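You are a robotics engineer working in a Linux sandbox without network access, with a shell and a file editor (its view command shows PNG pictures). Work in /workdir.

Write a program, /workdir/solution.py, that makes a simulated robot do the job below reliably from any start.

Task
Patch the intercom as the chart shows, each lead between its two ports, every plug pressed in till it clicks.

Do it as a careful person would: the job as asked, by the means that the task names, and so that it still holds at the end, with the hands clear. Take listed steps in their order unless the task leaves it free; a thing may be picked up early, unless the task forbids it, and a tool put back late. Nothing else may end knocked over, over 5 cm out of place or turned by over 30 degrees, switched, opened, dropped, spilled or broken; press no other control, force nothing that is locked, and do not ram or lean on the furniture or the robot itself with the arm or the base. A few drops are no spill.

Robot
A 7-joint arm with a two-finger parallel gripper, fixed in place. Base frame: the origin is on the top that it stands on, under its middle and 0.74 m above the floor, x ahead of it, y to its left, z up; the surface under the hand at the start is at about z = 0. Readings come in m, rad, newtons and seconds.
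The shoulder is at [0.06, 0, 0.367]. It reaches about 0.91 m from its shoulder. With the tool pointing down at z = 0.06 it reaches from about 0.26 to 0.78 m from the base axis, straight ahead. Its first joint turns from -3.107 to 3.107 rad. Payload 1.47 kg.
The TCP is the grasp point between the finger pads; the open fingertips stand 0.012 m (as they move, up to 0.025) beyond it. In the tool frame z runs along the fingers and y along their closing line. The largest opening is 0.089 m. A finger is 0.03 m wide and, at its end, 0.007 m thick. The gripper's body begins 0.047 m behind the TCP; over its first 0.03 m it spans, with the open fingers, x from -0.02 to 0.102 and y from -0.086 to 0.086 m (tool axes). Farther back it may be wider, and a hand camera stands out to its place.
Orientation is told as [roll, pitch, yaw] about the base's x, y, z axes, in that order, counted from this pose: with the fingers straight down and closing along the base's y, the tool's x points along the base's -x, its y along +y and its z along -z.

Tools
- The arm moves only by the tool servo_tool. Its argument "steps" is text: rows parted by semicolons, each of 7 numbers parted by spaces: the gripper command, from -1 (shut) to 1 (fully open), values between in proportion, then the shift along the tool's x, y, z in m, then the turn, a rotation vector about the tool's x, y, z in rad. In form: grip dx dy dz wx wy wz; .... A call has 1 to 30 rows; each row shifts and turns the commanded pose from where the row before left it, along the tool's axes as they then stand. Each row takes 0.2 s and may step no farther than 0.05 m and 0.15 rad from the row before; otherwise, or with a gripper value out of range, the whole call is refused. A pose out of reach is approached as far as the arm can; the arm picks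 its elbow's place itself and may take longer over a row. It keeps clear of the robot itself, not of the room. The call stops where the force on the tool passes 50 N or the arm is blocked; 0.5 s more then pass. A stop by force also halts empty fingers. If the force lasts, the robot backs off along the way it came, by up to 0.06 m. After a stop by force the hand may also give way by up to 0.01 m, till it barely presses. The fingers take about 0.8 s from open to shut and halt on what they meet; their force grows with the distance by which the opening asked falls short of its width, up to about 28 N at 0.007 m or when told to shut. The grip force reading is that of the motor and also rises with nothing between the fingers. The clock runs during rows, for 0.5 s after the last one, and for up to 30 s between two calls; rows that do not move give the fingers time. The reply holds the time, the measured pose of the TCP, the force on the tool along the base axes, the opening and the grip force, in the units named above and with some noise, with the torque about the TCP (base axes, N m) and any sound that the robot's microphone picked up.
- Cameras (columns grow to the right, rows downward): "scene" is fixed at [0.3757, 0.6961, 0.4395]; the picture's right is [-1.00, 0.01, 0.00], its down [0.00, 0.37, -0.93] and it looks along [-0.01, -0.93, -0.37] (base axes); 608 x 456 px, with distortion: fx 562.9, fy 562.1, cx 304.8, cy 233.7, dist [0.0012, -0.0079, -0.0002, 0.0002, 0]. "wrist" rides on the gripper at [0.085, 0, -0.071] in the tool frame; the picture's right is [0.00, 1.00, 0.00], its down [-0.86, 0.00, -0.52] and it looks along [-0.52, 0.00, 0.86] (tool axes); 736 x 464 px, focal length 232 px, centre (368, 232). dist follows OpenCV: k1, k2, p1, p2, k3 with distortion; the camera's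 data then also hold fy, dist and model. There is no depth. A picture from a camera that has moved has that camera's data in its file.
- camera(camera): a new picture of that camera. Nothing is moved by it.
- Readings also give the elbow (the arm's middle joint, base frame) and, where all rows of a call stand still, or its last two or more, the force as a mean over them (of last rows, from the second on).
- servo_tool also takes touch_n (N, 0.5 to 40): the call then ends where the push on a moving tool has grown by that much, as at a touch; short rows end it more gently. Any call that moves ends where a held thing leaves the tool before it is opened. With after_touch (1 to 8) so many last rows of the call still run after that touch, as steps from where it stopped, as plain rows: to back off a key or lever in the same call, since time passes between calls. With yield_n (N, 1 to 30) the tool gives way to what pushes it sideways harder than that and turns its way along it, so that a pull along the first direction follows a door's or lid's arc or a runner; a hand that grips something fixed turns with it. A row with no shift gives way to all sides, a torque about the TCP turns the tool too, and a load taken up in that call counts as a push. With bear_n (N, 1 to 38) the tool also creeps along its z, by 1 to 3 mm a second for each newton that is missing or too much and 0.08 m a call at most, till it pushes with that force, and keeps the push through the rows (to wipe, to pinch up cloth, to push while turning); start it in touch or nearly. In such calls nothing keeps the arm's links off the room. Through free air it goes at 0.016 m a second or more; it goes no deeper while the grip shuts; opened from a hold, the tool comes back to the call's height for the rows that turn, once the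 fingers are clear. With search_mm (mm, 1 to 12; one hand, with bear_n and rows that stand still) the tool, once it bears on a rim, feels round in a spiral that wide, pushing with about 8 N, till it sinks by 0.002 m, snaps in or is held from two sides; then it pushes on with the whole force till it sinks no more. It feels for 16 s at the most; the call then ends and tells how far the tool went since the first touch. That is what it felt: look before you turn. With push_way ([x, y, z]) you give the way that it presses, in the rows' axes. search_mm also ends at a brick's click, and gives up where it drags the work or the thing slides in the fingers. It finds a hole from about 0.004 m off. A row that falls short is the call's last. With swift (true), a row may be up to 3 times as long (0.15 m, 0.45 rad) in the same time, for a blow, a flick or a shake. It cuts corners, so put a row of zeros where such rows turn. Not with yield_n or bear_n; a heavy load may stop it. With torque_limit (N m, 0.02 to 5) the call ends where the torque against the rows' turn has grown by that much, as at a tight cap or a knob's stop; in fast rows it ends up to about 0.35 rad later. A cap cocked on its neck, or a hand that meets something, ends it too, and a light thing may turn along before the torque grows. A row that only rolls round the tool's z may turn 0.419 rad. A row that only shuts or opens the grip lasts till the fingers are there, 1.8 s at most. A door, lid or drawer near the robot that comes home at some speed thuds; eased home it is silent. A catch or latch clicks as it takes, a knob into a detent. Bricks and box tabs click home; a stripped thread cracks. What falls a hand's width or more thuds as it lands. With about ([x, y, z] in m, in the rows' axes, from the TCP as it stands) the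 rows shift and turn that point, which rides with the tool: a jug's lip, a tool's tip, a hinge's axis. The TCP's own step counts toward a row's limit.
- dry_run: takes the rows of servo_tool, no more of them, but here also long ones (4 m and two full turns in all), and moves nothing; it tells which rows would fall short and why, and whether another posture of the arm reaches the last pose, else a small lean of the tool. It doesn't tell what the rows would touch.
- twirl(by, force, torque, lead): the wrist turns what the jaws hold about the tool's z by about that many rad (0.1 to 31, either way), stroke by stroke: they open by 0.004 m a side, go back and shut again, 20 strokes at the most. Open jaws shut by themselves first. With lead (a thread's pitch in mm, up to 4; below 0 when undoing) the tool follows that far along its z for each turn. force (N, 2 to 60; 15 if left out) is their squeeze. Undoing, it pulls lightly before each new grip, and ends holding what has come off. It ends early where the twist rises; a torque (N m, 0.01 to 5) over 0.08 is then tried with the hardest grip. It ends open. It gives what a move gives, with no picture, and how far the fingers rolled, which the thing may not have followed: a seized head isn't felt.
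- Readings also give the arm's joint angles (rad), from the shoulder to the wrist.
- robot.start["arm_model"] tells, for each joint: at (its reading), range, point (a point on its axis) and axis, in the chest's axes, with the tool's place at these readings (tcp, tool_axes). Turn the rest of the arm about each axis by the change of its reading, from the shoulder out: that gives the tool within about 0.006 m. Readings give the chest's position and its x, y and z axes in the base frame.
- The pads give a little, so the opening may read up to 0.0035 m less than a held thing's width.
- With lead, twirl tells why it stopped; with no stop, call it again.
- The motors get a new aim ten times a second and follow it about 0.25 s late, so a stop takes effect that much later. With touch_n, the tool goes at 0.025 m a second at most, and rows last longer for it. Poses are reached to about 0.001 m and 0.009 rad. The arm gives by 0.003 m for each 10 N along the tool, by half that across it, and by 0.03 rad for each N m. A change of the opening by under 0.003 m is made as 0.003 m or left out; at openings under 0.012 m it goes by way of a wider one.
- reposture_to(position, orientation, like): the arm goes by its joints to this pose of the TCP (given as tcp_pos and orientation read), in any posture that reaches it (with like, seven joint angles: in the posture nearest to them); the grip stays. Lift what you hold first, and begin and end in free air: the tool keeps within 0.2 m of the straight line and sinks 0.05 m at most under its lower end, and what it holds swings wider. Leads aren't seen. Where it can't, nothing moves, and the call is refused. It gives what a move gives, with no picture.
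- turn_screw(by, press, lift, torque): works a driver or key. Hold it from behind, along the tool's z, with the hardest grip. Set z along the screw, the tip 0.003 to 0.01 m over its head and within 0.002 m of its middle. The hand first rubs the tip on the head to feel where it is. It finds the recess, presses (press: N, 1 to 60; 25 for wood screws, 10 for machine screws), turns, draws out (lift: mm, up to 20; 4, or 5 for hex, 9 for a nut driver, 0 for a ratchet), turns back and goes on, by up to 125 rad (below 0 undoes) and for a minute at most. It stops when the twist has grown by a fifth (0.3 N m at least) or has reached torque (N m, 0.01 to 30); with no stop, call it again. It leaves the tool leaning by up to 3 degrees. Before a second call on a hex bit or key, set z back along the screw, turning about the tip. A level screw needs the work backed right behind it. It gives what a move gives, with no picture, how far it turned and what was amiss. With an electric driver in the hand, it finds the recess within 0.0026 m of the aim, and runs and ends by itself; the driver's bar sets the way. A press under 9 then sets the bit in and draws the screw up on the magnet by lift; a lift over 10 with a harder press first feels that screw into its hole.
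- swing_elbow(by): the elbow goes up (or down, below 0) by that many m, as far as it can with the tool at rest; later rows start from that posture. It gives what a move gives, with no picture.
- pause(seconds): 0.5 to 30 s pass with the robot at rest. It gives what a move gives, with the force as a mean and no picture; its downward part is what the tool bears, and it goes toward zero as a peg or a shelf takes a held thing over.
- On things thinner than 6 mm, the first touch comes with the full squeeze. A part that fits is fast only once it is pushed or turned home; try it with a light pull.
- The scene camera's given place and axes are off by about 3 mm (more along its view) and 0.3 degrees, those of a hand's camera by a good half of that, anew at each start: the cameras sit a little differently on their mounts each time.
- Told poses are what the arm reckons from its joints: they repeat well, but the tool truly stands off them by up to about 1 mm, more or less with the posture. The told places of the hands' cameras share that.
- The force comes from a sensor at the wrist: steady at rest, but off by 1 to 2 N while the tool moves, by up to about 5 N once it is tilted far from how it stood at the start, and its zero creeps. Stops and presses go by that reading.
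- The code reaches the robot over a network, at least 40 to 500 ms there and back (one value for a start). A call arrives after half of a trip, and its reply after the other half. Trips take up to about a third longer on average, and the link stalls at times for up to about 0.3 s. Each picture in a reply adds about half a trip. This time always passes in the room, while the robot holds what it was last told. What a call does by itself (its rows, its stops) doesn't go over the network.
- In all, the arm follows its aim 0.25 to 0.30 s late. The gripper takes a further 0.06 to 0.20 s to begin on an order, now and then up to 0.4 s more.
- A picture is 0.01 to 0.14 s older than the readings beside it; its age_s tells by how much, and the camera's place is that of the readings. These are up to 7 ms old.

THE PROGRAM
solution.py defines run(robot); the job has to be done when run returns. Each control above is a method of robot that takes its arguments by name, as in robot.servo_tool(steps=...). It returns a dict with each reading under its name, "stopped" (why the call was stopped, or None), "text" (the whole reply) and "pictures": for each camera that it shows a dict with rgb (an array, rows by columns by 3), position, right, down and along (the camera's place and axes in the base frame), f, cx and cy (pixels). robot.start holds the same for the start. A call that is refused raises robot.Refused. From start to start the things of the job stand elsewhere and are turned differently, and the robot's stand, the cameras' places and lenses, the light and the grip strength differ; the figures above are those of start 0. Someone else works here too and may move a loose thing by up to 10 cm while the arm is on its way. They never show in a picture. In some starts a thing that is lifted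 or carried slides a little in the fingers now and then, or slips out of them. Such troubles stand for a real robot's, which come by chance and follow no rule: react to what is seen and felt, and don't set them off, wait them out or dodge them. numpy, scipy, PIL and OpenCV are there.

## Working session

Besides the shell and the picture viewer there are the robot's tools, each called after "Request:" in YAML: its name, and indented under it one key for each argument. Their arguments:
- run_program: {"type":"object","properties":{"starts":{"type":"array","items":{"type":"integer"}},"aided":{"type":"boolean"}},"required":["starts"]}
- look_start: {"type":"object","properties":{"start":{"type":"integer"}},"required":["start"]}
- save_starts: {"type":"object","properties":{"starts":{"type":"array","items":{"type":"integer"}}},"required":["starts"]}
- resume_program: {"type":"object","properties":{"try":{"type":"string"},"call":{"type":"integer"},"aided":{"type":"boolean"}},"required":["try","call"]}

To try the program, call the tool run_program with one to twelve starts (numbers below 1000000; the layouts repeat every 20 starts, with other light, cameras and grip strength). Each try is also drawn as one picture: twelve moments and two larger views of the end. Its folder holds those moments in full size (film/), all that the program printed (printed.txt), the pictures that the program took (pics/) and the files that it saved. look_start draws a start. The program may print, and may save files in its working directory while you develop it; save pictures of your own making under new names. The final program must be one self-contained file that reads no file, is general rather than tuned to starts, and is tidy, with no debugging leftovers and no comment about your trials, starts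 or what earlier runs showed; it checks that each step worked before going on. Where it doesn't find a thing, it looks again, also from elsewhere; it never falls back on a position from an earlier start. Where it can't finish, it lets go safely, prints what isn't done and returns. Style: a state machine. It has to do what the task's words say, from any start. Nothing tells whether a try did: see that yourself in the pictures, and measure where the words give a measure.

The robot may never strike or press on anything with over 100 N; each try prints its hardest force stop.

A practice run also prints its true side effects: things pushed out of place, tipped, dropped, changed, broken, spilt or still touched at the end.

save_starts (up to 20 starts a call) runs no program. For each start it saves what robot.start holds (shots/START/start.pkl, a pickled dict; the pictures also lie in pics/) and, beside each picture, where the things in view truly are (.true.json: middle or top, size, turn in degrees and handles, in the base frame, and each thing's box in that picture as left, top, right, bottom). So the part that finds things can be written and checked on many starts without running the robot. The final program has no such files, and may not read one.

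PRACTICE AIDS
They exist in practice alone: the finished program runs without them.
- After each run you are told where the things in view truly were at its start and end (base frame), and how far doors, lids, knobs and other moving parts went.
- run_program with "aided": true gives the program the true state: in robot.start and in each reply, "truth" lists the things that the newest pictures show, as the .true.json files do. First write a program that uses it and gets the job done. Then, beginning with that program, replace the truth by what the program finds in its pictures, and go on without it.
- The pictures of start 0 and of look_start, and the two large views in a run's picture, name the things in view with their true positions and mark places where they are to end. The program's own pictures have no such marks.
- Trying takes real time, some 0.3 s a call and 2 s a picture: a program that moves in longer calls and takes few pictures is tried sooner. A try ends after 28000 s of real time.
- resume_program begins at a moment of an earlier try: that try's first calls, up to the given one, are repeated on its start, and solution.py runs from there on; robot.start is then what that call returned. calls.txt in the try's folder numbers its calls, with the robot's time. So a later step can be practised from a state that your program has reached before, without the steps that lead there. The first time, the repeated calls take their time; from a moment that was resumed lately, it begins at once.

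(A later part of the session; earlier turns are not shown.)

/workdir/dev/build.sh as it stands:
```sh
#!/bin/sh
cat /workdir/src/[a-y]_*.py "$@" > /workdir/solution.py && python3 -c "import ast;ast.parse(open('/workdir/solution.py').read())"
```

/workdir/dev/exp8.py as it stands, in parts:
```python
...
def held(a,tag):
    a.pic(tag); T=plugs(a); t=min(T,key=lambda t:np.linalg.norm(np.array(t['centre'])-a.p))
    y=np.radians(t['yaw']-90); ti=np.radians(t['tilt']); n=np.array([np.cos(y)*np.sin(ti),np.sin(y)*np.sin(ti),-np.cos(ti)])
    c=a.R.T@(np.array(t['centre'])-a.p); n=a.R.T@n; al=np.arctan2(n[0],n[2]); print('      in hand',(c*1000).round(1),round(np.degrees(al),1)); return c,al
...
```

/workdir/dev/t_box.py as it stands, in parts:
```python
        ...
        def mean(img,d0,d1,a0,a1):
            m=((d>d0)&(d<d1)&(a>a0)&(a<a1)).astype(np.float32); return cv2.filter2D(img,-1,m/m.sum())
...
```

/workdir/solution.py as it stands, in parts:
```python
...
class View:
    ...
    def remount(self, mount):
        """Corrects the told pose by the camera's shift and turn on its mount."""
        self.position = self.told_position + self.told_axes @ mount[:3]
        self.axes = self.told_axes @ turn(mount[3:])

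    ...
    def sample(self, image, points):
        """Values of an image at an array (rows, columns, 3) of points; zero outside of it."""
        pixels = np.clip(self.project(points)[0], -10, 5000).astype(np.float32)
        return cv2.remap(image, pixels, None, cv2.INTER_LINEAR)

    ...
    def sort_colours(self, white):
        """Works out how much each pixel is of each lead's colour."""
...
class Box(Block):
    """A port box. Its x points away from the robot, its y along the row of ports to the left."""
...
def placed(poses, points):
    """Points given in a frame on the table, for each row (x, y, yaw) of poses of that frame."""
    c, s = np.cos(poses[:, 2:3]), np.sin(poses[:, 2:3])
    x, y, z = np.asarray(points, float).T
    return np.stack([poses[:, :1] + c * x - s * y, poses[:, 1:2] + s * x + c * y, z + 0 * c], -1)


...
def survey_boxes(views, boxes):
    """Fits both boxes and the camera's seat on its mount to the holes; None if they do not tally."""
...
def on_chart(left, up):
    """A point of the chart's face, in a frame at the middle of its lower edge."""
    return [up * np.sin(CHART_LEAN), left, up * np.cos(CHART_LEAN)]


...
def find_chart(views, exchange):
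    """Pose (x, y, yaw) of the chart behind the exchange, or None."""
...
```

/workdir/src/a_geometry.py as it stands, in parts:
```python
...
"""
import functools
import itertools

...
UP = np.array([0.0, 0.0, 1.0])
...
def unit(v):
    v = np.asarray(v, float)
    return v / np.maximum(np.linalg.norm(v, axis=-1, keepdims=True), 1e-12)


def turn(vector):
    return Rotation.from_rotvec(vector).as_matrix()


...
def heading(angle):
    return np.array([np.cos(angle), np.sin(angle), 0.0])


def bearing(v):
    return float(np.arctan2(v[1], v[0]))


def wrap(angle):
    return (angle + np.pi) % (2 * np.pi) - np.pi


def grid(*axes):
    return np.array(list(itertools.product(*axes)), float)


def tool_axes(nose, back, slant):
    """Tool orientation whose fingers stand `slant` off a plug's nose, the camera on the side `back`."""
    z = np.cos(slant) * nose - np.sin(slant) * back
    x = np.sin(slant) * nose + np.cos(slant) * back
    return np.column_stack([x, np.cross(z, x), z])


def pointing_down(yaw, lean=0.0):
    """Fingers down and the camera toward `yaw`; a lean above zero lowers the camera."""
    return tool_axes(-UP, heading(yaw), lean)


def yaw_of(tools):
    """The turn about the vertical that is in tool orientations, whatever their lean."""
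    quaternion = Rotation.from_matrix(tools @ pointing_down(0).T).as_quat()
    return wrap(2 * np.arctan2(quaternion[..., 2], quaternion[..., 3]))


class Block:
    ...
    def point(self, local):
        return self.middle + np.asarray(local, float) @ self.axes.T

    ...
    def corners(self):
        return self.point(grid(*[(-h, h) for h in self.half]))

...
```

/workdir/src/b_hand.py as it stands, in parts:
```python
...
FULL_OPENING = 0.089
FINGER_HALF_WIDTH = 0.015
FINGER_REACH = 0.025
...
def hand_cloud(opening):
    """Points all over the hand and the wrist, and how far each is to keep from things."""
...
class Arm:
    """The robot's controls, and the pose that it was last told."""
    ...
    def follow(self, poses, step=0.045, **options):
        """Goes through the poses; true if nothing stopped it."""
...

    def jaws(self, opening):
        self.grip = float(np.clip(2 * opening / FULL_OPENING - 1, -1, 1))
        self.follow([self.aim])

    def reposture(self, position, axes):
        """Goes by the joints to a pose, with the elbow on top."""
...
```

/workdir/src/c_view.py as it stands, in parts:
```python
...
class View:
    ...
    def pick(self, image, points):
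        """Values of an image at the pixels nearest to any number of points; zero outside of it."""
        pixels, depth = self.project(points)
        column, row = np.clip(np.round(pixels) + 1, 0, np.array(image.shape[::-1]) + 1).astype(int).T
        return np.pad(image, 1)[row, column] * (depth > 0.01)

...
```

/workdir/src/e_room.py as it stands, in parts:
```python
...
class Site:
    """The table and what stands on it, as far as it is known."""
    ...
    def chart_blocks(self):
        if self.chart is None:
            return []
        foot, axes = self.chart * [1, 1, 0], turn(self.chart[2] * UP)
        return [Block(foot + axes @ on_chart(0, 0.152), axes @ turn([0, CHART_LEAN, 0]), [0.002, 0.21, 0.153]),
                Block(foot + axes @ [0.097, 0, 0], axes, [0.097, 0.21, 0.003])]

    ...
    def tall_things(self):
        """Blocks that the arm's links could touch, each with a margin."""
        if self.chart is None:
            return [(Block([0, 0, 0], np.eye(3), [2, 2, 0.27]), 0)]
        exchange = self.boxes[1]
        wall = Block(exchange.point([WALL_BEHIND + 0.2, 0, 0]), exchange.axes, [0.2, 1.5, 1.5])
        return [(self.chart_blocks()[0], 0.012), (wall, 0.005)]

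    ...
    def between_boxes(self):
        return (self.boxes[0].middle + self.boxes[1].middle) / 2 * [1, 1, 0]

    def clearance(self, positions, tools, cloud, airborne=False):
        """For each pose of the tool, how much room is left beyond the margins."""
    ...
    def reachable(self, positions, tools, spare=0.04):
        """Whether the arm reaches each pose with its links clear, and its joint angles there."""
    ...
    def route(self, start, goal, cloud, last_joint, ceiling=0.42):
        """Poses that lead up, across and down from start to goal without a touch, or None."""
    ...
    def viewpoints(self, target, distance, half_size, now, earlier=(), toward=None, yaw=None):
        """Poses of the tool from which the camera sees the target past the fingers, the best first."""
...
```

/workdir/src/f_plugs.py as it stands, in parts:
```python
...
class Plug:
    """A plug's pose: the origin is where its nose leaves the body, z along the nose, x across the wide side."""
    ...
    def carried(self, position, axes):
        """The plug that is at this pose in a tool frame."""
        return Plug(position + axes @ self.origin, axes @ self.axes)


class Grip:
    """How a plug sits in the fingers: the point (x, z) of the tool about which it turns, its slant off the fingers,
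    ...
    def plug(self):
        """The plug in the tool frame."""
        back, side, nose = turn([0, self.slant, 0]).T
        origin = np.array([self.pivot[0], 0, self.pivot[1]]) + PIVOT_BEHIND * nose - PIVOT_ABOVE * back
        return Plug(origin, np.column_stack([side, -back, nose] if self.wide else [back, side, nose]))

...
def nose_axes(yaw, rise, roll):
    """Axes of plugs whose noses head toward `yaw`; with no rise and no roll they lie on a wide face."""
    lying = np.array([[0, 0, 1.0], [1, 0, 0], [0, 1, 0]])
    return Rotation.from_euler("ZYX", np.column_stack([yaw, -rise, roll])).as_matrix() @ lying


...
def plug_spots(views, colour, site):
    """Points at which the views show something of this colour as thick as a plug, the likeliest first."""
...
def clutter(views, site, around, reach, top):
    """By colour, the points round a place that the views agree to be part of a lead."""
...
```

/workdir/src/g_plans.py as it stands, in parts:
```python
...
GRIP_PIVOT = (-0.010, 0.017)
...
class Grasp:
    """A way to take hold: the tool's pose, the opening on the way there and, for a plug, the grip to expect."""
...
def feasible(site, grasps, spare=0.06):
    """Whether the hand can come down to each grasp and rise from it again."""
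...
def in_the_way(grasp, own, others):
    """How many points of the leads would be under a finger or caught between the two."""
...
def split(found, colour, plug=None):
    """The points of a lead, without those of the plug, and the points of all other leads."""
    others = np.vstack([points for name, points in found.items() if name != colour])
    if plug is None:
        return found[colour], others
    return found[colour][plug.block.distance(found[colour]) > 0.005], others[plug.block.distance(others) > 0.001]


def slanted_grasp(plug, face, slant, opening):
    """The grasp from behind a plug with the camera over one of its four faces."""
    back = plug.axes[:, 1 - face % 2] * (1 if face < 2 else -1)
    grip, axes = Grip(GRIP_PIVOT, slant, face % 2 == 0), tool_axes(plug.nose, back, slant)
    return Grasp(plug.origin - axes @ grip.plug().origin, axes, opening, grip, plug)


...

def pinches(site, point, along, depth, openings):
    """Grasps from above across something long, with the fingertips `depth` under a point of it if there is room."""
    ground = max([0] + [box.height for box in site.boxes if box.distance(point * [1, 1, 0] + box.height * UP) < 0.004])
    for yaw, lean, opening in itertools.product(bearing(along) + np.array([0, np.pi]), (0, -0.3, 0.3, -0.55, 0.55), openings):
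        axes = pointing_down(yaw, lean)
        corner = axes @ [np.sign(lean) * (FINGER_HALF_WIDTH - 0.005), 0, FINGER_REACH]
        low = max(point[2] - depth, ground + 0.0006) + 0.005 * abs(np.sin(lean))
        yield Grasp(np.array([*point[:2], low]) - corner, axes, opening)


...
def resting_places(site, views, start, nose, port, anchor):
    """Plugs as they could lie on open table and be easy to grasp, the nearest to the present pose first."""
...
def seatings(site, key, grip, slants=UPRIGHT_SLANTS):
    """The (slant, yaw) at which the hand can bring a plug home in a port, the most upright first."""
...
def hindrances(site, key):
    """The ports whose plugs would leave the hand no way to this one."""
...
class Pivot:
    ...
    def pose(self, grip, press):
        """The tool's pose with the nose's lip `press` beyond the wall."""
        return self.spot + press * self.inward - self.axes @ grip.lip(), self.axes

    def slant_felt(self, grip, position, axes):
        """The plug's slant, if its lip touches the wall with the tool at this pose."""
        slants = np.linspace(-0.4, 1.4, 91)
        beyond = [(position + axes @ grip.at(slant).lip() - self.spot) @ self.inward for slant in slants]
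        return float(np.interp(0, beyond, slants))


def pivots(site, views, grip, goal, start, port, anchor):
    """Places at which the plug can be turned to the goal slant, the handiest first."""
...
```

View /workdir/dev/v.png

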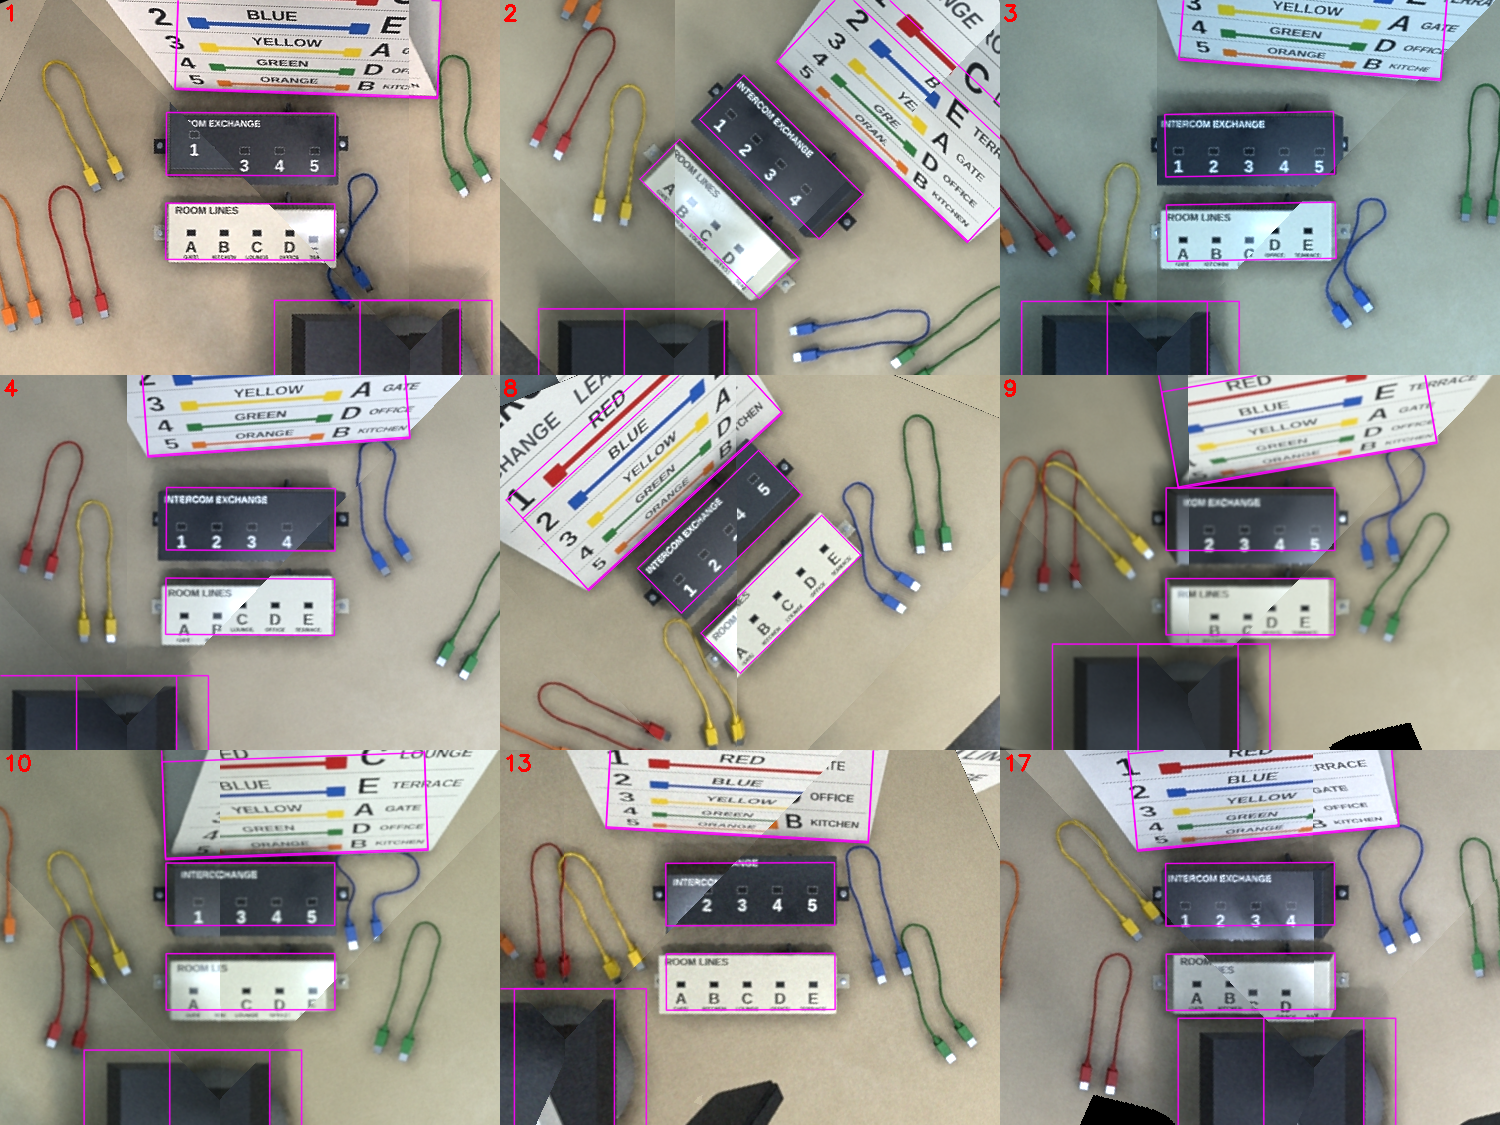

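```bash
cd /workdir; python3 - <<'E'
p='/workdir/src/e_room.py'; s=open(p).read()
s=s.replace("(self.chart_blocks()[0], 0.012)","(self.chart_blocks()[0], 0.007)")
open(p,'w').write(s)
p='/workdir/src/a_geometry.py'; s=open(p).read()
s=s.replace("import functools\n","import collections\nimport enum\nimport functools\n")
open(p,'w').write(s)
p='/workdir/src/g_plans.py'; s=open(p).read()
i=s.index('def slanted_grasp('); j=s.index('def pinches(')
s=s[:i]+'''def slanted_grasp(plug, face, slant, opening, skew=0.0):
    """The grasp from behind a plug with the camera over one of its four faces; the fingers square up a skew."""
    back = plug.axes[:, 1 - face % 2] * (1 if face < 2 else -1)
    grip, axes = Grip(GRIP_PIVOT, slant, face % 2 == 0), tool_axes(turn(skew * back) @ plug.nose, back, slant)
    position = plug.middle - axes @ grip.plug().middle
    tips = position + grid((-FINGER_HALF_WIDTH, FINGER_HALF_WIDTH), (-opening / 2 - 0.007, opening / 2 + 0.007), [FINGER_REACH]) @ axes.T
    return Grasp(position + np.clip(0.0005 - tips[:, 2].min(), 0, 0.004) * UP, axes, opening, grip, plug)


def plug_grasps(site, plug, own, others):
    """Grasps after which the plug can be stood up, each with its cost."""
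    slants = [0.55, 0.7, 0.85, 1.0, 1.13] + [0.04, 0.2] * bool(plug.nose[2] < -0.9)
    options = []
    for face, slant, (opening, skew) in itertools.product(range(4), slants, ((0.03, 0), (0.024, 0), (0.03, -0.17), (0.03, 0.17))):
        grasp = slanted_grasp(plug, face, slant, opening, skew)
        sideways, down = abs(grasp.pose[1][2, 1]), -grasp.pose[1][2, 2]
        if down > 0.45 and sideways < 0.75:
            options.append((abs(slant - 0.75) + 4 * max(slant - 0.9, 0) + sideways + 0.3 * (face % 2) + 0.25 * (opening < 0.03)
                            + 2 * abs(skew) + 0.12 * in_the_way(grasp, own, others), grasp))
    return list(itertools.compress(options, feasible(site, [grasp for _, grasp in options]))) if options else []


'''+s[j:]
open(p,'w').write(s)
E
cat > src/h_moves.py <<'E'
# ---------------------------------------------------------------------------------- moving and looking

LOOKING_OPENING = 0.03
SNAG_FORCE = 7


class Pilot:
    """Takes the hand about the site and takes pictures there."""

    def __init__(self, robot):
        self.arm = Arm(robot)
        self.site = Site(self.arm.chain)
        self.mount, self.white = np.zeros(6), None
        self.views = collections.deque(maxlen=8)

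    def picture(self):
        view = self.arm.picture()
        view.remount(self.mount)
        if self.white is not None:
            view.sort_colours(self.white)
            self.views.append(view)
        return view

    def straighten(self):
        """Brings the elbow back on top, where it has wandered and the hand has room to sway."""
        arm, site = self.arm, self.site
        if max(abs(arm.angles[2]), abs(arm.angles[4]) / 2) < 0.3:
            return
        good, angles = site.reachable(arm.aim[0][None], arm.aim[1][None], 0.01)
        positions, tools = arm.chain.forward(np.linspace(arm.angles, angles[0], 9))[:2]
        if good[0] and site.clearance(positions, tools, hand_cloud(LOOKING_OPENING), airborne=True).min() > -0.005:
            arm.reposture(*arm.aim)

    def travel(self, goal, cloud=None, **options):
        """Takes the hand to a pose; `cloud` is its shape with what it holds. True if it got there."""
        arm, empty = self.arm, cloud is None
        for _ in range(2):
            way = self.site.route(arm.aim, goal, hand_cloud(LOOKING_OPENING) if empty else cloud, arm.angles[6])
            if way is None:
                return False
            arrived = arm.follow(way, **options)
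            if empty:
                self.straighten()
            if arrived or arm.felt_something():
                return arrived
        return False

    def climb(self, height):
        """Straight up to a height, giving up at a snag."""
        rise = height - self.arm.aim[0][2]
        return rise < 0.002 or self.arm.shift(rise * UP, touch_n=SNAG_FORCE)

    def look(self, target, distance, half_size, **wishes):
        """A picture of a target from the best place that the hand gets to, or None."""
        for goal in itertools.islice(self.site.viewpoints(target, distance, half_size, self.arm.aim, **wishes), 12):
            if self.travel(goal):
                return self.picture()
        return None

    def look_round(self, target, count, earlier=()):
        """Close pictures of a target from different sides."""
        views = []
        for _ in range(count):
            view = self.look(target, 0.22, 0.035, earlier=[view.position for view in [*earlier, *views]])
            views += [view] * (view is not None)
        return views

    def overview(self, bearings):
        """Pictures of the table from high up all round the robot."""
        arm = self.arm
        arm.shift(max(0.37 - arm.aim[0][2], 0) * UP)
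        for angle in np.radians(sorted(bearings, reverse=bool(arm.position[1] > 0))):
            if arm.reposture(arm.chain.foot + 0.40 * heading(angle) + 0.36 * UP, pointing_down(angle, -0.35)):
                yield self.picture()


E
cat > src/i_job.py <<'E'
# ------------------------------------------------------------------------------------------- the job

class State(enum.Enum):
    FIND_BOXES = enum.auto()
    MEASURE_BOXES = enum.auto()
    READ_CHART = enum.auto()
    CHOOSE = enum.auto()
    FIND_PLUG = enum.auto()
    GRASP = enum.auto()
    MOVE_LEAD = enum.auto()
    STAND_UP = enum.auto()
    BRING = enum.auto()
    PRESS = enum.auto()
    SWEEP = enum.auto()
    RELEASE = enum.auto()
    PUT_DOWN = enum.auto()
    INSPECT = enum.auto()
    DONE = enum.auto()


class Job(Pilot):
    """The state machine: each state is the method of its name, and returns the next state."""

    PATIENCE = 12

    def __init__(self, robot):
        super().__init__(robot)
        self.visits = collections.Counter()
        self.survey = []
        self.wiring = {}
        self.hindrances = {}
        self.last_seen = {}
        self.attempts = collections.Counter()
        self.tried = collections.defaultdict(list)
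        self.colour = self.port = self.grasps = self.grip = self.yaw = self.obstruction = None
        self.rounds = collections.Counter()

    def work(self):
        state = State.FIND_BOXES
        while state is not State.DONE:
            self.visits[state] += 1
            state = getattr(self, state.name.lower())()

    def open_ports(self):
        return {key: colour for key, colour in self.wiring.items() if key not in self.site.seated}

    def port_point(self, key=None):
        box, index = key or self.port
        return self.site.boxes[box].ports[index]

    def anchor(self):
        """Where the present lead's other end is plugged in, if it is."""
        return next((self.port_point(key) for key, colour in self.site.seated.items() if colour == self.colour), None)

    def holding(self):
        return self.arm.opening > 0.0115

    # ---- getting to know the site

    def find_boxes(self):
        rings = ((-66, -22, 22, 66), (-88, -44, 0, 44, 88), (-55, -11, 33, 77))
        if self.visits[State.FIND_BOXES] > len(rings):
            return State.DONE
        self.survey += self.overview(rings[self.visits[State.FIND_BOXES] - 1])
        boxes = find_boxes(self.survey) if self.survey else None
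        if boxes is None:
            return State.FIND_BOXES
        lid = boxes[0].point(grid([0.012, 0.02], np.linspace(-0.12, 0.12, 20), [0.015]))
        self.white = np.median(np.vstack([view.sample(view.rgb, lid[None])[0][view.pick(view.clear, lid) > 0] for view in self.survey]), 0)
        for view in self.survey:
            view.sort_colours(self.white)
        chart = find_chart(self.survey, boxes[1])
        if chart is None:
            return State.FIND_BOXES
        self.site.boxes, self.site.chart = boxes, chart
        self.arm.jaws(LOOKING_OPENING)
        return State.MEASURE_BOXES

    def measure_boxes(self):
        site, side = self.site, np.sign(self.arm.position[1]) or 1
        middle, facing = site.between_boxes() + 0.04 * UP, site.boxes[0].pose[2]
        views = [self.look(middle, 0.23, 0.09, yaw=facing + side * angle, toward=UP) for angle in (1.57, 0, -1.57, -2.9)]
        views = [view for view in views if view is not None]
        result = survey_boxes(views, site.boxes) if len(views) > 1 else None
        self.survey += views
        if result is None:
            return State.FIND_BOXES
        site.boxes, self.mount = result
        for view in self.survey:
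            view.remount(self.mount)
        self.hindrances = {key: hindrances(site, key) for key in itertools.product((0, 1), range(5))}
        return State.READ_CHART

    def read_chart(self):
        site, visit = self.site, self.visits[State.READ_CHART]
        if visit > 1:
            left = (0.03, 0.15, -0.09, 0.03)[visit % 4]
            target = placed(site.chart[None], [on_chart(left, 0.11)])[0, 0]
            view = self.look(target, 0.3, 0.1, yaw=site.chart[2] + (2.6, -2.6, 1.57, -1.57)[visit % 4],
                             toward=unit(UP - 0.7 * heading(site.chart[2])))
            self.survey += [view] * (view is not None)
        chart = find_chart(self.survey, site.boxes[1])
        wiring = None if chart is None else read_chart(self.survey, chart, site.boxes)
        if wiring is None:
            return State.READ_CHART if visit < 9 else State.DONE
        site.chart = chart
        self.wiring = {(box, port): colour for colour, ports in wiring.items() for box, port in enumerate(ports)}
        for colour in wiring:
            self.last_seen[colour] = plug_spots(self.survey, colour, site)[:1]
        self.views.extend(self.survey[:4])
        self.survey = []
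        return State.CHOOSE

    # ---- getting hold of a plug

    def choose(self):
        """Takes the port to fill next: a begun lead first, and each lead first at the end nearer to it."""
        left = self.open_ports()

        def cost(key):
            colour = left[key]
            way = [spot - self.port_point(key) for spot in self.last_seen[colour]] or [np.ones(3)]
            return (10 * any(key in self.hindrances[other] for other in left if self.attempts[left[other]] < self.PATIENCE)
                    + 0.7 * self.attempts[colour] - 2 * (colour in self.site.seated.values())
                    + abs(way[0] @ self.site.boxes[0].axes[:, 1]) + 0.3 * np.linalg.norm(way[0]))

        choices = [key for key, colour in left.items() if self.attempts[colour] < self.PATIENCE]
        if not choices:
            return State.INSPECT
        self.port = min(choices, key=cost)
        self.colour = left[self.port]
        self.attempts[self.colour] += 1
        self.rounds.clear()
        return State.FIND_PLUG

    def likely_spots(self):
        """Places where the lead's loose plugs may be, from ever wider looks."""
        site, colour, anchor = self.site, self.colour, self.anchor()
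        middle, row = site.between_boxes(), site.boxes[0].axes[:, 1]
        for spot in self.last_seen[colour]:
            view = self.look(spot, 0.3, 0.08)
            yield from plug_spots([view], colour, site)[:2] if view else []
        for target in (middle + 0.2 * row, middle, middle - 0.2 * row) if anchor is not None else ():
            view = self.look(target, 0.33, 0.12)
            yield from plug_spots([view], colour, site)[:2] if view else []
        for view in self.overview((-80, -40, 0, 40, 80)):
            yield from plug_spots([view], colour, site)[:2]

    def find_plug(self):
        site, colour, anchor = self.site, self.colour, self.anchor()
        visited, plugs, views = [], [], []
        for spot in self.likely_spots():
            if all(np.linalg.norm(spot - earlier) > 0.04 for earlier in visited) and (anchor is None or np.linalg.norm(spot - anchor) < 0.45):
                visited.append(spot)
                views = [self.views[-1]]
                for count in (2, 2):
                    views += self.look_round(spot, count, views[1:])
                    plugs = find_plugs(views, colour, site, spot)
                    if plugs or not any(np.linalg.norm(other - spot) < 0.08 for other in plug_spots(views, colour, site)):
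                        break
                if plugs:
                    break
        self.last_seen[colour] = [plug.middle for plug in plugs[:1]] or visited[:1]
        if not plugs:
            return State.CHOOSE
        found = clutter(views, site, np.mean([plug.middle for plug in plugs], 0), 0.1, 0.1)

        def worth(options):
            return sorted([(cost + sum(np.linalg.norm(grasp.pose[0] - earlier) < 0.008 for earlier in self.tried[colour]), grasp)
                           for cost, grasp in options], key=lambda option: option[0])

        direct = worth([option for plug in plugs for option in plug_grasps(site, plug, *split(found, colour, plug))])
        if direct and direct[0][0] < 1.8:
            self.grasps = [grasp for cost, grasp in direct if cost < direct[0][0] + 0.8]
            return State.GRASP
        shifting = worth([option for plug in plugs for option in shifting_grasps(site, colour, plug, found)])
        self.grasps = [grasp for _, grasp in shifting]
        return State.MOVE_LEAD if shifting else State.CHOOSE

    def take(self):
        """Shuts the fingers by the first of the planned grasps that the hand gets to; that grasp, or None."""
        arm = self.arm
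        grasp = next((grasp for grasp in self.grasps[:12] if self.travel(grasp.hover)), None)
        if grasp is None:
            return None
        if grasp.plug is not None:
            across = np.linalg.svd(unit(grasp.plug.middle - arm.position - arm.axes @ [0.085, 0, -0.071])[None])[2][1:]
            shift = shift_seen([self.picture()], self.colour, grasp.plug, self.site, across)
            if shift is None or np.linalg.norm(shift) > 0.004:
                return None
        self.tried[self.colour].append(grasp.pose[0])
        arm.set_jaws(grasp.opening)
        arm.follow([grasp.near, grasp.pose], step=0.004, touch_n=5)
        if np.linalg.norm(arm.position - grasp.pose[0]) < 0.0025:
            arm.jaws(0)
            if (0.0125 < arm.opening < 0.0175) if grasp.plug is not None else (0.001 < arm.opening < 0.0065):
                return grasp
            arm.jaws(grasp.opening)
        arm.follow([grasp.near, grasp.hover], touch_n=SNAG_FORCE)
        arm.jaws(LOOKING_OPENING)
        return None

    def grasp(self):
        grasp = self.take()
        if grasp is None:
            return State.CHOOSE
        self.grip = Grip(grasp.grip.pivot, grasp.grip.slant, self.arm.opening > 0.015)
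        return State.STAND_UP

    def move_lead(self):
        """Takes a plug that cannot be grasped as it lies, or its cable, to open table."""
        grasp = self.take()
        if grasp is None:
            return State.CHOOSE
        arm = self.arm
        if grasp.plug is not None:
            self.lay(Plug((grasp.plug.origin - arm.position) @ arm.axes, arm.axes.T @ grasp.plug.axes))
        else:
            self.lay(Plug(np.array([0, 0, FINGER_REACH]), arm.axes.T @ nose_axes(*np.array([[yaw_of(arm.axes)], [0], [0]]))[0]))
        return State.CHOOSE

    def lay(self, held):
        """Lays down what the fingers hold, given as a plug in the tool frame, and lets go of it."""
        arm, site = self.arm, self.site
        now = held.carried(arm.position, arm.axes)
        cloud = np.vstack([hand_cloud(0.016)[0], held.block.corners()]), np.append(hand_cloud(0.016)[1], np.zeros(8))
        shape = np.vstack([cloud[0][cloud[1] <= 0.002]])
        for place in itertools.islice(resting_places(site, self.views, now.middle, now.nose, self.port_point(), self.anchor()), 40):
            forward = np.sign(held.nose[0]) if abs(held.nose[0]) > 0.3 else 1
            axes = pointing_down(bearing(forward * place.nose), forward * np.clip(np.arccos(held.nose[2]) - np.pi / 2, -0.7, 0.5))
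            position = (place.middle - axes @ held.middle) * [1, 1, 0] - (shape @ axes[2]).min() * UP
            down = Grasp(position + 0.001 * UP, axes, LOOKING_OPENING)
            if feasible(site, [down])[0] and site.route(arm.aim, (position + 0.02 * UP, axes), cloud, arm.angles[6]):
                self.travel((position + 0.02 * UP, axes), cloud, touch_n=SNAG_FORCE)
                break
        if arm.opening > 0.001:
            lowest = (arm.aim[0] + shape @ arm.aim[1].T)[:, 2].min()
            drops = np.arange(0.002, lowest, 0.002)
            free = site.clearance(arm.aim[0] - drops[:, None] * UP, np.tile(arm.aim[1], (len(drops), 1, 1)), cloud) >= 0
            arm.shift(-0.002 * np.argmin(np.append(free, False)) * UP, step=0.004, touch_n=3)
        self.last_seen[self.colour] = [held.carried(arm.position, arm.axes).middle]
        self.let_go(0.024)

    def let_go(self, opening):
        self.arm.jaws(opening)
        self.climb(self.arm.aim[0][2] + 0.07)
        self.arm.jaws(LOOKING_OPENING)

    # ---- with a plug in the fingers

    def check_grip(self):
        """Looks at the held plug and takes over what is seen if it has slid; false if it is gone."""
        seen = fit_held(self.picture(), self.colour, self.grip) if self.holding() else None
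        self.views.pop() if self.holding() else None
        if seen is not None and np.linalg.norm(seen.plug().tip - self.grip.plug().tip) > 0.002:
            self.grip = seen
        return seen is not None

    def stand_up(self):
        """Turns the plug upright in the fingers by pushing its nose against a wall of a box."""
        arm, site = self.arm, self.site
        self.rounds[State.STAND_UP] += 1
        options = seatings(site, self.port, self.grip)
        if not options or self.rounds[State.STAND_UP] > 4:
            return State.PUT_DOWN
        goal = options[0][0]
        if self.grip.slant < goal + 0.06:
            return State.BRING
        for place in itertools.islice(pivots(site, self.views, self.grip, goal, arm.aim, self.port_point(), self.anchor()), 20):
            hover = place.pose(self.grip, -0.01)[0] + 0.03 * UP, place.axes
            if site.route(arm.aim, hover, self.grip.cloud(), arm.angles[6]):
                break
        else:
            return State.PUT_DOWN
        if not self.travel(hover, self.grip.cloud(), touch_n=SNAG_FORCE) or not self.check_grip():
            return State.PUT_DOWN
        if not arm.follow([place.pose(self.grip, -0.008)], step=0.005, touch_n=4):
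            return State.PUT_DOWN
        aim = goal
        arc = np.linspace(self.grip.slant, goal + 0.08, 8)
        arm.follow([place.pose(self.grip.at(slant), 0.004 / max(np.cos(slant), 0.5)) for slant in arc], step=0.003)
        for _ in range(4):
            slant = place.slant_felt(self.grip, arm.position, arm.axes)
            if slant < goal + 0.025 or -arm.force @ place.inward > 25:
                break
            arm.shift(np.clip(0.033 * (slant - goal), 0.001, 0.004) * place.inward, step=0.002)
        touching = -arm.force @ place.inward > 2
        self.grip = self.grip.at(place.slant_felt(self.grip, arm.position, arm.axes))
        away = arm.position - 0.008 * place.inward
        arm.follow([(away, place.axes), (away, place.axes), (away + 0.025 * UP, place.axes)])
        if not self.holding() or not touching:
            return State.PUT_DOWN
        return State.BRING if self.grip.slant < goal + 0.1 else State.STAND_UP

    def bring(self):
        """Carries the upright plug to just over its port, and looks at both."""
        arm, site = self.arm, self.site
        self.rounds[State.BRING] += 1
        slants = self.grip.slant + np.array([0, 0.04, -0.04, 0.08, -0.08])
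        options = sorted(seatings(site, self.port, self.grip, slants),
                         key=lambda option: 5 * abs(option[0] - self.grip.slant) + 0.1 * abs(wrap(option[1] - yaw_of(arm.axes))))
        for slant, yaw in options if self.rounds[State.BRING] <= 6 else []:
            axes = pointing_down(yaw, slant)
            hover = self.port_point() + 0.025 * UP - axes @ self.grip.plug().tip, axes
            if site.route(arm.aim, hover, self.grip.cloud(), arm.angles[6]):
                before = self.grip
                if not self.travel(hover, self.grip.cloud(), touch_n=SNAG_FORCE) or not self.check_grip():
                    break
                return State.PRESS if abs(self.grip.slant - before.slant) < 0.1 else State.STAND_UP
        return State.PUT_DOWN

    def press(self):
        arm = self.arm
        self.rounds[State.PRESS] += 1
        axes = arm.aim[1]
        mouth = self.port_point() - axes @ self.grip.plug().tip
        arm.follow([(mouth + 0.008 * UP, axes)], step=0.005, touch_n=4) and arm.follow([(mouth - 0.014 * UP, axes)], step=0.002, touch_n=4)
        height = arm.position[2] - mouth[2]
        clicked = False
        if height < 0.003:
            clicked = arm.bear(25, search_mm=4)
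        if clicked and arm.position[2] - mouth[2] < -0.008:
            return State.RELEASE
        arm.follow([(mouth + 0.025 * UP, axes)], step=0.005, touch_n=15)
        if not self.holding() or self.rounds[State.PRESS] >= 4:
            return State.PUT_DOWN
        return State.BRING

    def release(self):
        self.site.seated[self.port] = self.colour
        self.attempts[self.colour] = 0
        self.tried.pop(self.colour, None)
        way = [spot - self.port_point() for spot in self.last_seen[self.colour]]
        self.last_seen[self.colour] = [(self.port_point() + 0.2 * unit(step)) * [1, 1, 0] for step in way]
        self.let_go(0.024)
        return State.CHOOSE

    def put_down(self):
        if self.holding():
            self.lay(self.grip.plug())
        else:
            self.last_seen[self.colour] = [self.arm.position * [1, 1, 0]]
            self.let_go(LOOKING_OPENING)
        return State.CHOOSE

    # ---- at the end

    def inspect(self):
        site = self.site
        middle, facing = site.between_boxes() + 0.06 * UP, site.boxes[0].pose[2]
        views = [self.look(middle, 0.25, 0.1, yaw=facing + angle) for angle in (1.57, 0, -1.57)]
        return State.DONE


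def run(robot):
    job = Job(robot)
    job.work()
    for (box, port), colour in job.open_ports().items():
        print(f"Not done: the {colour} lead is not in port {port + 1} (from the left) of the {job.site.boxes[box].name} box.")
    if not job.wiring:
        print("Not done: the boxes or the chart could not be made out, so nothing was patched.")
E
python3 - <<'E'
p='/workdir/src/b_hand.py'; s=open(p).read()
s=s.replace('''    def jaws(self, opening):
        self.grip = float(np.clip(2 * opening / FULL_OPENING - 1, -1, 1))
        self.follow([self.aim])
''','''    def felt_something(self):
        """Whether the last move was ended by a force or by the loss of what was held."""
        return any(word in (self.reply["stopped"] or "") for word in ("force", "left", "blocked"))

    def set_jaws(self, opening):
        """The opening for the moves to come."""
        self.grip = float(np.clip(2 * opening / FULL_OPENING - 1, -1, 1))

    def jaws(self, opening):
        self.set_jaws(opening)
        self.follow([self.aim])

    def bear(self, force, **options):
        """Presses straight down; true if a click was heard."""
        self.follow([self.aim] * 3, bear_n=force, push_way=(-UP @ self.aim[1]).tolist(), **options)
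        return any(word in str(self.reply.get("heard")) for word in ("snap", "click"))
''')
open(p,'w').write(s)
E
cat > dev/dbg.py <<'E'


# ---- dev hooks
import pickle,time,traceback
np.set_printoptions(precision=3,suppress=True,linewidth=200)
LOG=open('log.txt','w',buffering=1)
G={'n':0,'truth':[],'calls':0,'state':''}
def log(*a): print(*a,file=LOG)
def tplugs(col):
    out=[]
    for t in G['truth'] or []:
        if t['name']==col+' plug':
            y=np.radians(t['yaw']-90); ti=np.radians(t['tilt']); n=np.sin(ti)*heading(y)-np.cos(ti)*UP
            out.append((np.array(t['centre'])+0.0105*n,n))
    return out
class Spy:
    def __init__(s,r): s.r=r; s.start=r.start; s.Refused=r.Refused
    def __getattr__(s,name):
        def f(**k):
            G['calls']+=1
            try: r=getattr(s.r,name)(**k)
            except s.r.Refused as e: log('      REFUSED',name,str(e)[:200]); raise
            if name=='camera': G['pic']=r; G['truth']=r.get('truth')
            elif name!='dry_run':
                o={a:b for a,b in k.items() if a in('touch_n','bear_n','search_mm')}
                log(f"      #{G['calls']} {name[:6]} t{r['time']:.0f} n{k.get('steps','').count(';')+1}",o or '',np.array(r['tcp_pos']),'F',np.round(r['wrist_force'],1),'w',r['gripper_width'],'J3',round(r['joint angles'][2],1),'J7',round(r['joint angles'][6],1),(r['stopped'] or '')[:110],r.get('heard') or '')
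                if r.get('heard'): G.setdefault('heard',[]).append(str(r['heard'])[:5])
            return r
        return f
_pic=Pilot.picture
def pic(self):
    v=_pic(self); r=G['pic']; d=dict(r['pictures']['wrist']); d['read']={k:x for k,x in self.arm.reply.items() if k not in('pictures','truth')}
    d.update(truth=r.get('truth'),mount=self.mount,white=self.white,boxes=[b.pose for b in self.site.boxes],chart=self.site.chart,seated=dict(self.site.seated),colour=self.colour)
    name=f"{G['n']:03d}_{G['state']}_{self.colour}"; pickle.dump(d,open(name+'.pkl','wb')); G['n']+=1; log('      pic',name); return v
Pilot.picture=pic
_fp=find_plugs
def find_plugs(views,colour,site,near):
    P=_fp(views,colour,site,near); T=tplugs(colour)
    if not P: log('   no plug near',near,'truth',[(o.round(3),n.round(2)) for o,n in T])
    for p in P:
        e=''
        if T: o,n=min(T,key=lambda t:np.linalg.norm(t[0]-p.origin)); e=f"err {((p.origin-o)*1000).round(1)} {np.degrees(np.arccos(np.clip(n@p.nose,-1,1))):.0f}deg"
        log('   plug',p.middle,'nose',p.nose.round(2),'x.up',round(p.axes[2,0],2),e,np.round(p.info[0],1),np.round(p.info[1],1))
    return P
_fp_held=fit_held
def fit_held(view,colour,grip):
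    g=_fp_held(view,colour,grip); T=tplugs(colour); e=''
    if T:
        o,n=min(T,key=lambda t:np.linalg.norm(t[0]-view.tcp)); o=(o-view.tcp)@view.tool; n=n@view.tool
        e=f"true pv {((o-.019*n+.003*np.array([n[2],0,-n[0]]))*1000).round(1)} sl {np.arctan2(n[0],n[2]):.2f} tiperr exp {((grip.plug().tip-o-.014*n)*1000).round(1)} seen {None if g is None else ((g.plug().tip-o-.014*n)*1000).round(1)}"
    log('   held exp',(grip.pivot*1000).round(1),round(grip.slant,2),'seen',None if g is None else ((g.pivot*1000).round(1),round(g.slant,2),np.round(g.info,1)),e); return g
_ss=shift_seen
def shift_seen(*a):
    r=_ss(*a); log('   shift',None if r is None else (r*1000).round(1)); return r
_pg=plug_grasps
def plug_grasps(*a):
    r=_pg(*a); b=sorted(r,key=lambda o:o[0])[:2]; log('   grasps',len(r),[(round(float(c),2),g.grip.slant,g.opening,g.grip.wide) for c,g in b]); return r
_sg=shifting_grasps
def shifting_grasps(*a):
    r=_sg(*a); b=sorted(r,key=lambda o:o[0])[:2]; log('   shifting',len(r),[(round(float(c),2),g.plug is not None) for c,g in b]); return r
_rt=Site.route
def rt(self,start,goal,*a,**k):
    r=_rt(self,start,goal,*a,**k)
    if r is None: log('      no route',start[0],goal[0],round(float(yaw_of(goal[1])),2))
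    return r
Site.route=rt
SHORT=dict(FIND_BOXES='B',MEASURE_BOXES='M',READ_CHART='C',CHOOSE='',FIND_PLUG='f',GRASP='g',MOVE_LEAD='m',STAND_UP='s',BRING='b',PRESS='p',SWEEP='w',RELEASE='R',PUT_DOWN='d',INSPECT='I')
def work(self):
    state=State.FIND_BOXES; trace=''; t0=time.time()
    if RESUME is not None:
        d=pickle.loads(bytes.fromhex(RESUME)); state=State[d.pop('state')]; s=d.pop('site'); self.arm.grip=d.pop('jaw')
        self.site.boxes=[Box(p,n) for p,n in zip(s[0],('room','exchange'))]; self.site.chart,self.site.seated=s[1:]
        g=d.pop('grip'); self.grip=g and Grip(*g); self.__dict__.update(d)
    try:
      while state is not State.DONE:
        self.visits[state]+=1; G['state']=state.name.lower()
        log(f"== {state.name} {self.colour} {self.port} call {G['calls']} t {self.arm.reply['time']:.0f} real {time.time()-t0:.0f}")
        d={k:getattr(self,k) for k in('mount','white','wiring','hindrances','last_seen','attempts','colour','port')}
        d.update(state=state.name,jaw=self.arm.grip,site=([b.pose for b in self.site.boxes],self.site.chart,dict(self.site.seated)),grip=self.grip and (self.grip.pivot,self.grip.slant,self.grip.wide))
        pickle.dump(d,open(f"state_{G['calls']:04d}.st",'wb'))
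        if state is State.FIND_PLUG: trace+=' '+self.colour[0].upper()+str(self.port[0])+':'
        trace+=SHORT.get(state.name,'?')
        if time.time()-t0>LIMIT or len(self.site.seated)>=STOP_AT and state is State.CHOOSE and STOP_AT<10: break
        state=getattr(self,state.name.lower())()
    except Exception: print(traceback.format_exc()[-900:])
    print(trace,'| seated',len(self.site.seated),f"t {self.arm.reply['time']:.0f} real {time.time()-t0:.0f}",collections.Counter(G.get('heard',[])))
Job.work=work
_run=run
def run(robot): _run(Spy(robot))
E
cat > dev/mk.sh <<'E'
#!/bin/sh
# mk.sh LIMIT STOP_AT [state file]
cd /workdir; { echo; echo "LIMIT=${1:-3000}; STOP_AT=${2:-10}"; if [ -n "$3" ]; then python3 -c "print('RESUME=%r'%open('$3','rb').read().hex())"; else echo "RESUME=None"; fi; } > dev/cfg.py
sh dev/build.sh dev/cfg.py dev/dbg.py
E
chmod +x dev/mk.sh; dev/mk.sh 1500 4; python3 -m pyflakes solution.py 2>&1 | head
```

```text
python3.13: No module named pyflakes
```

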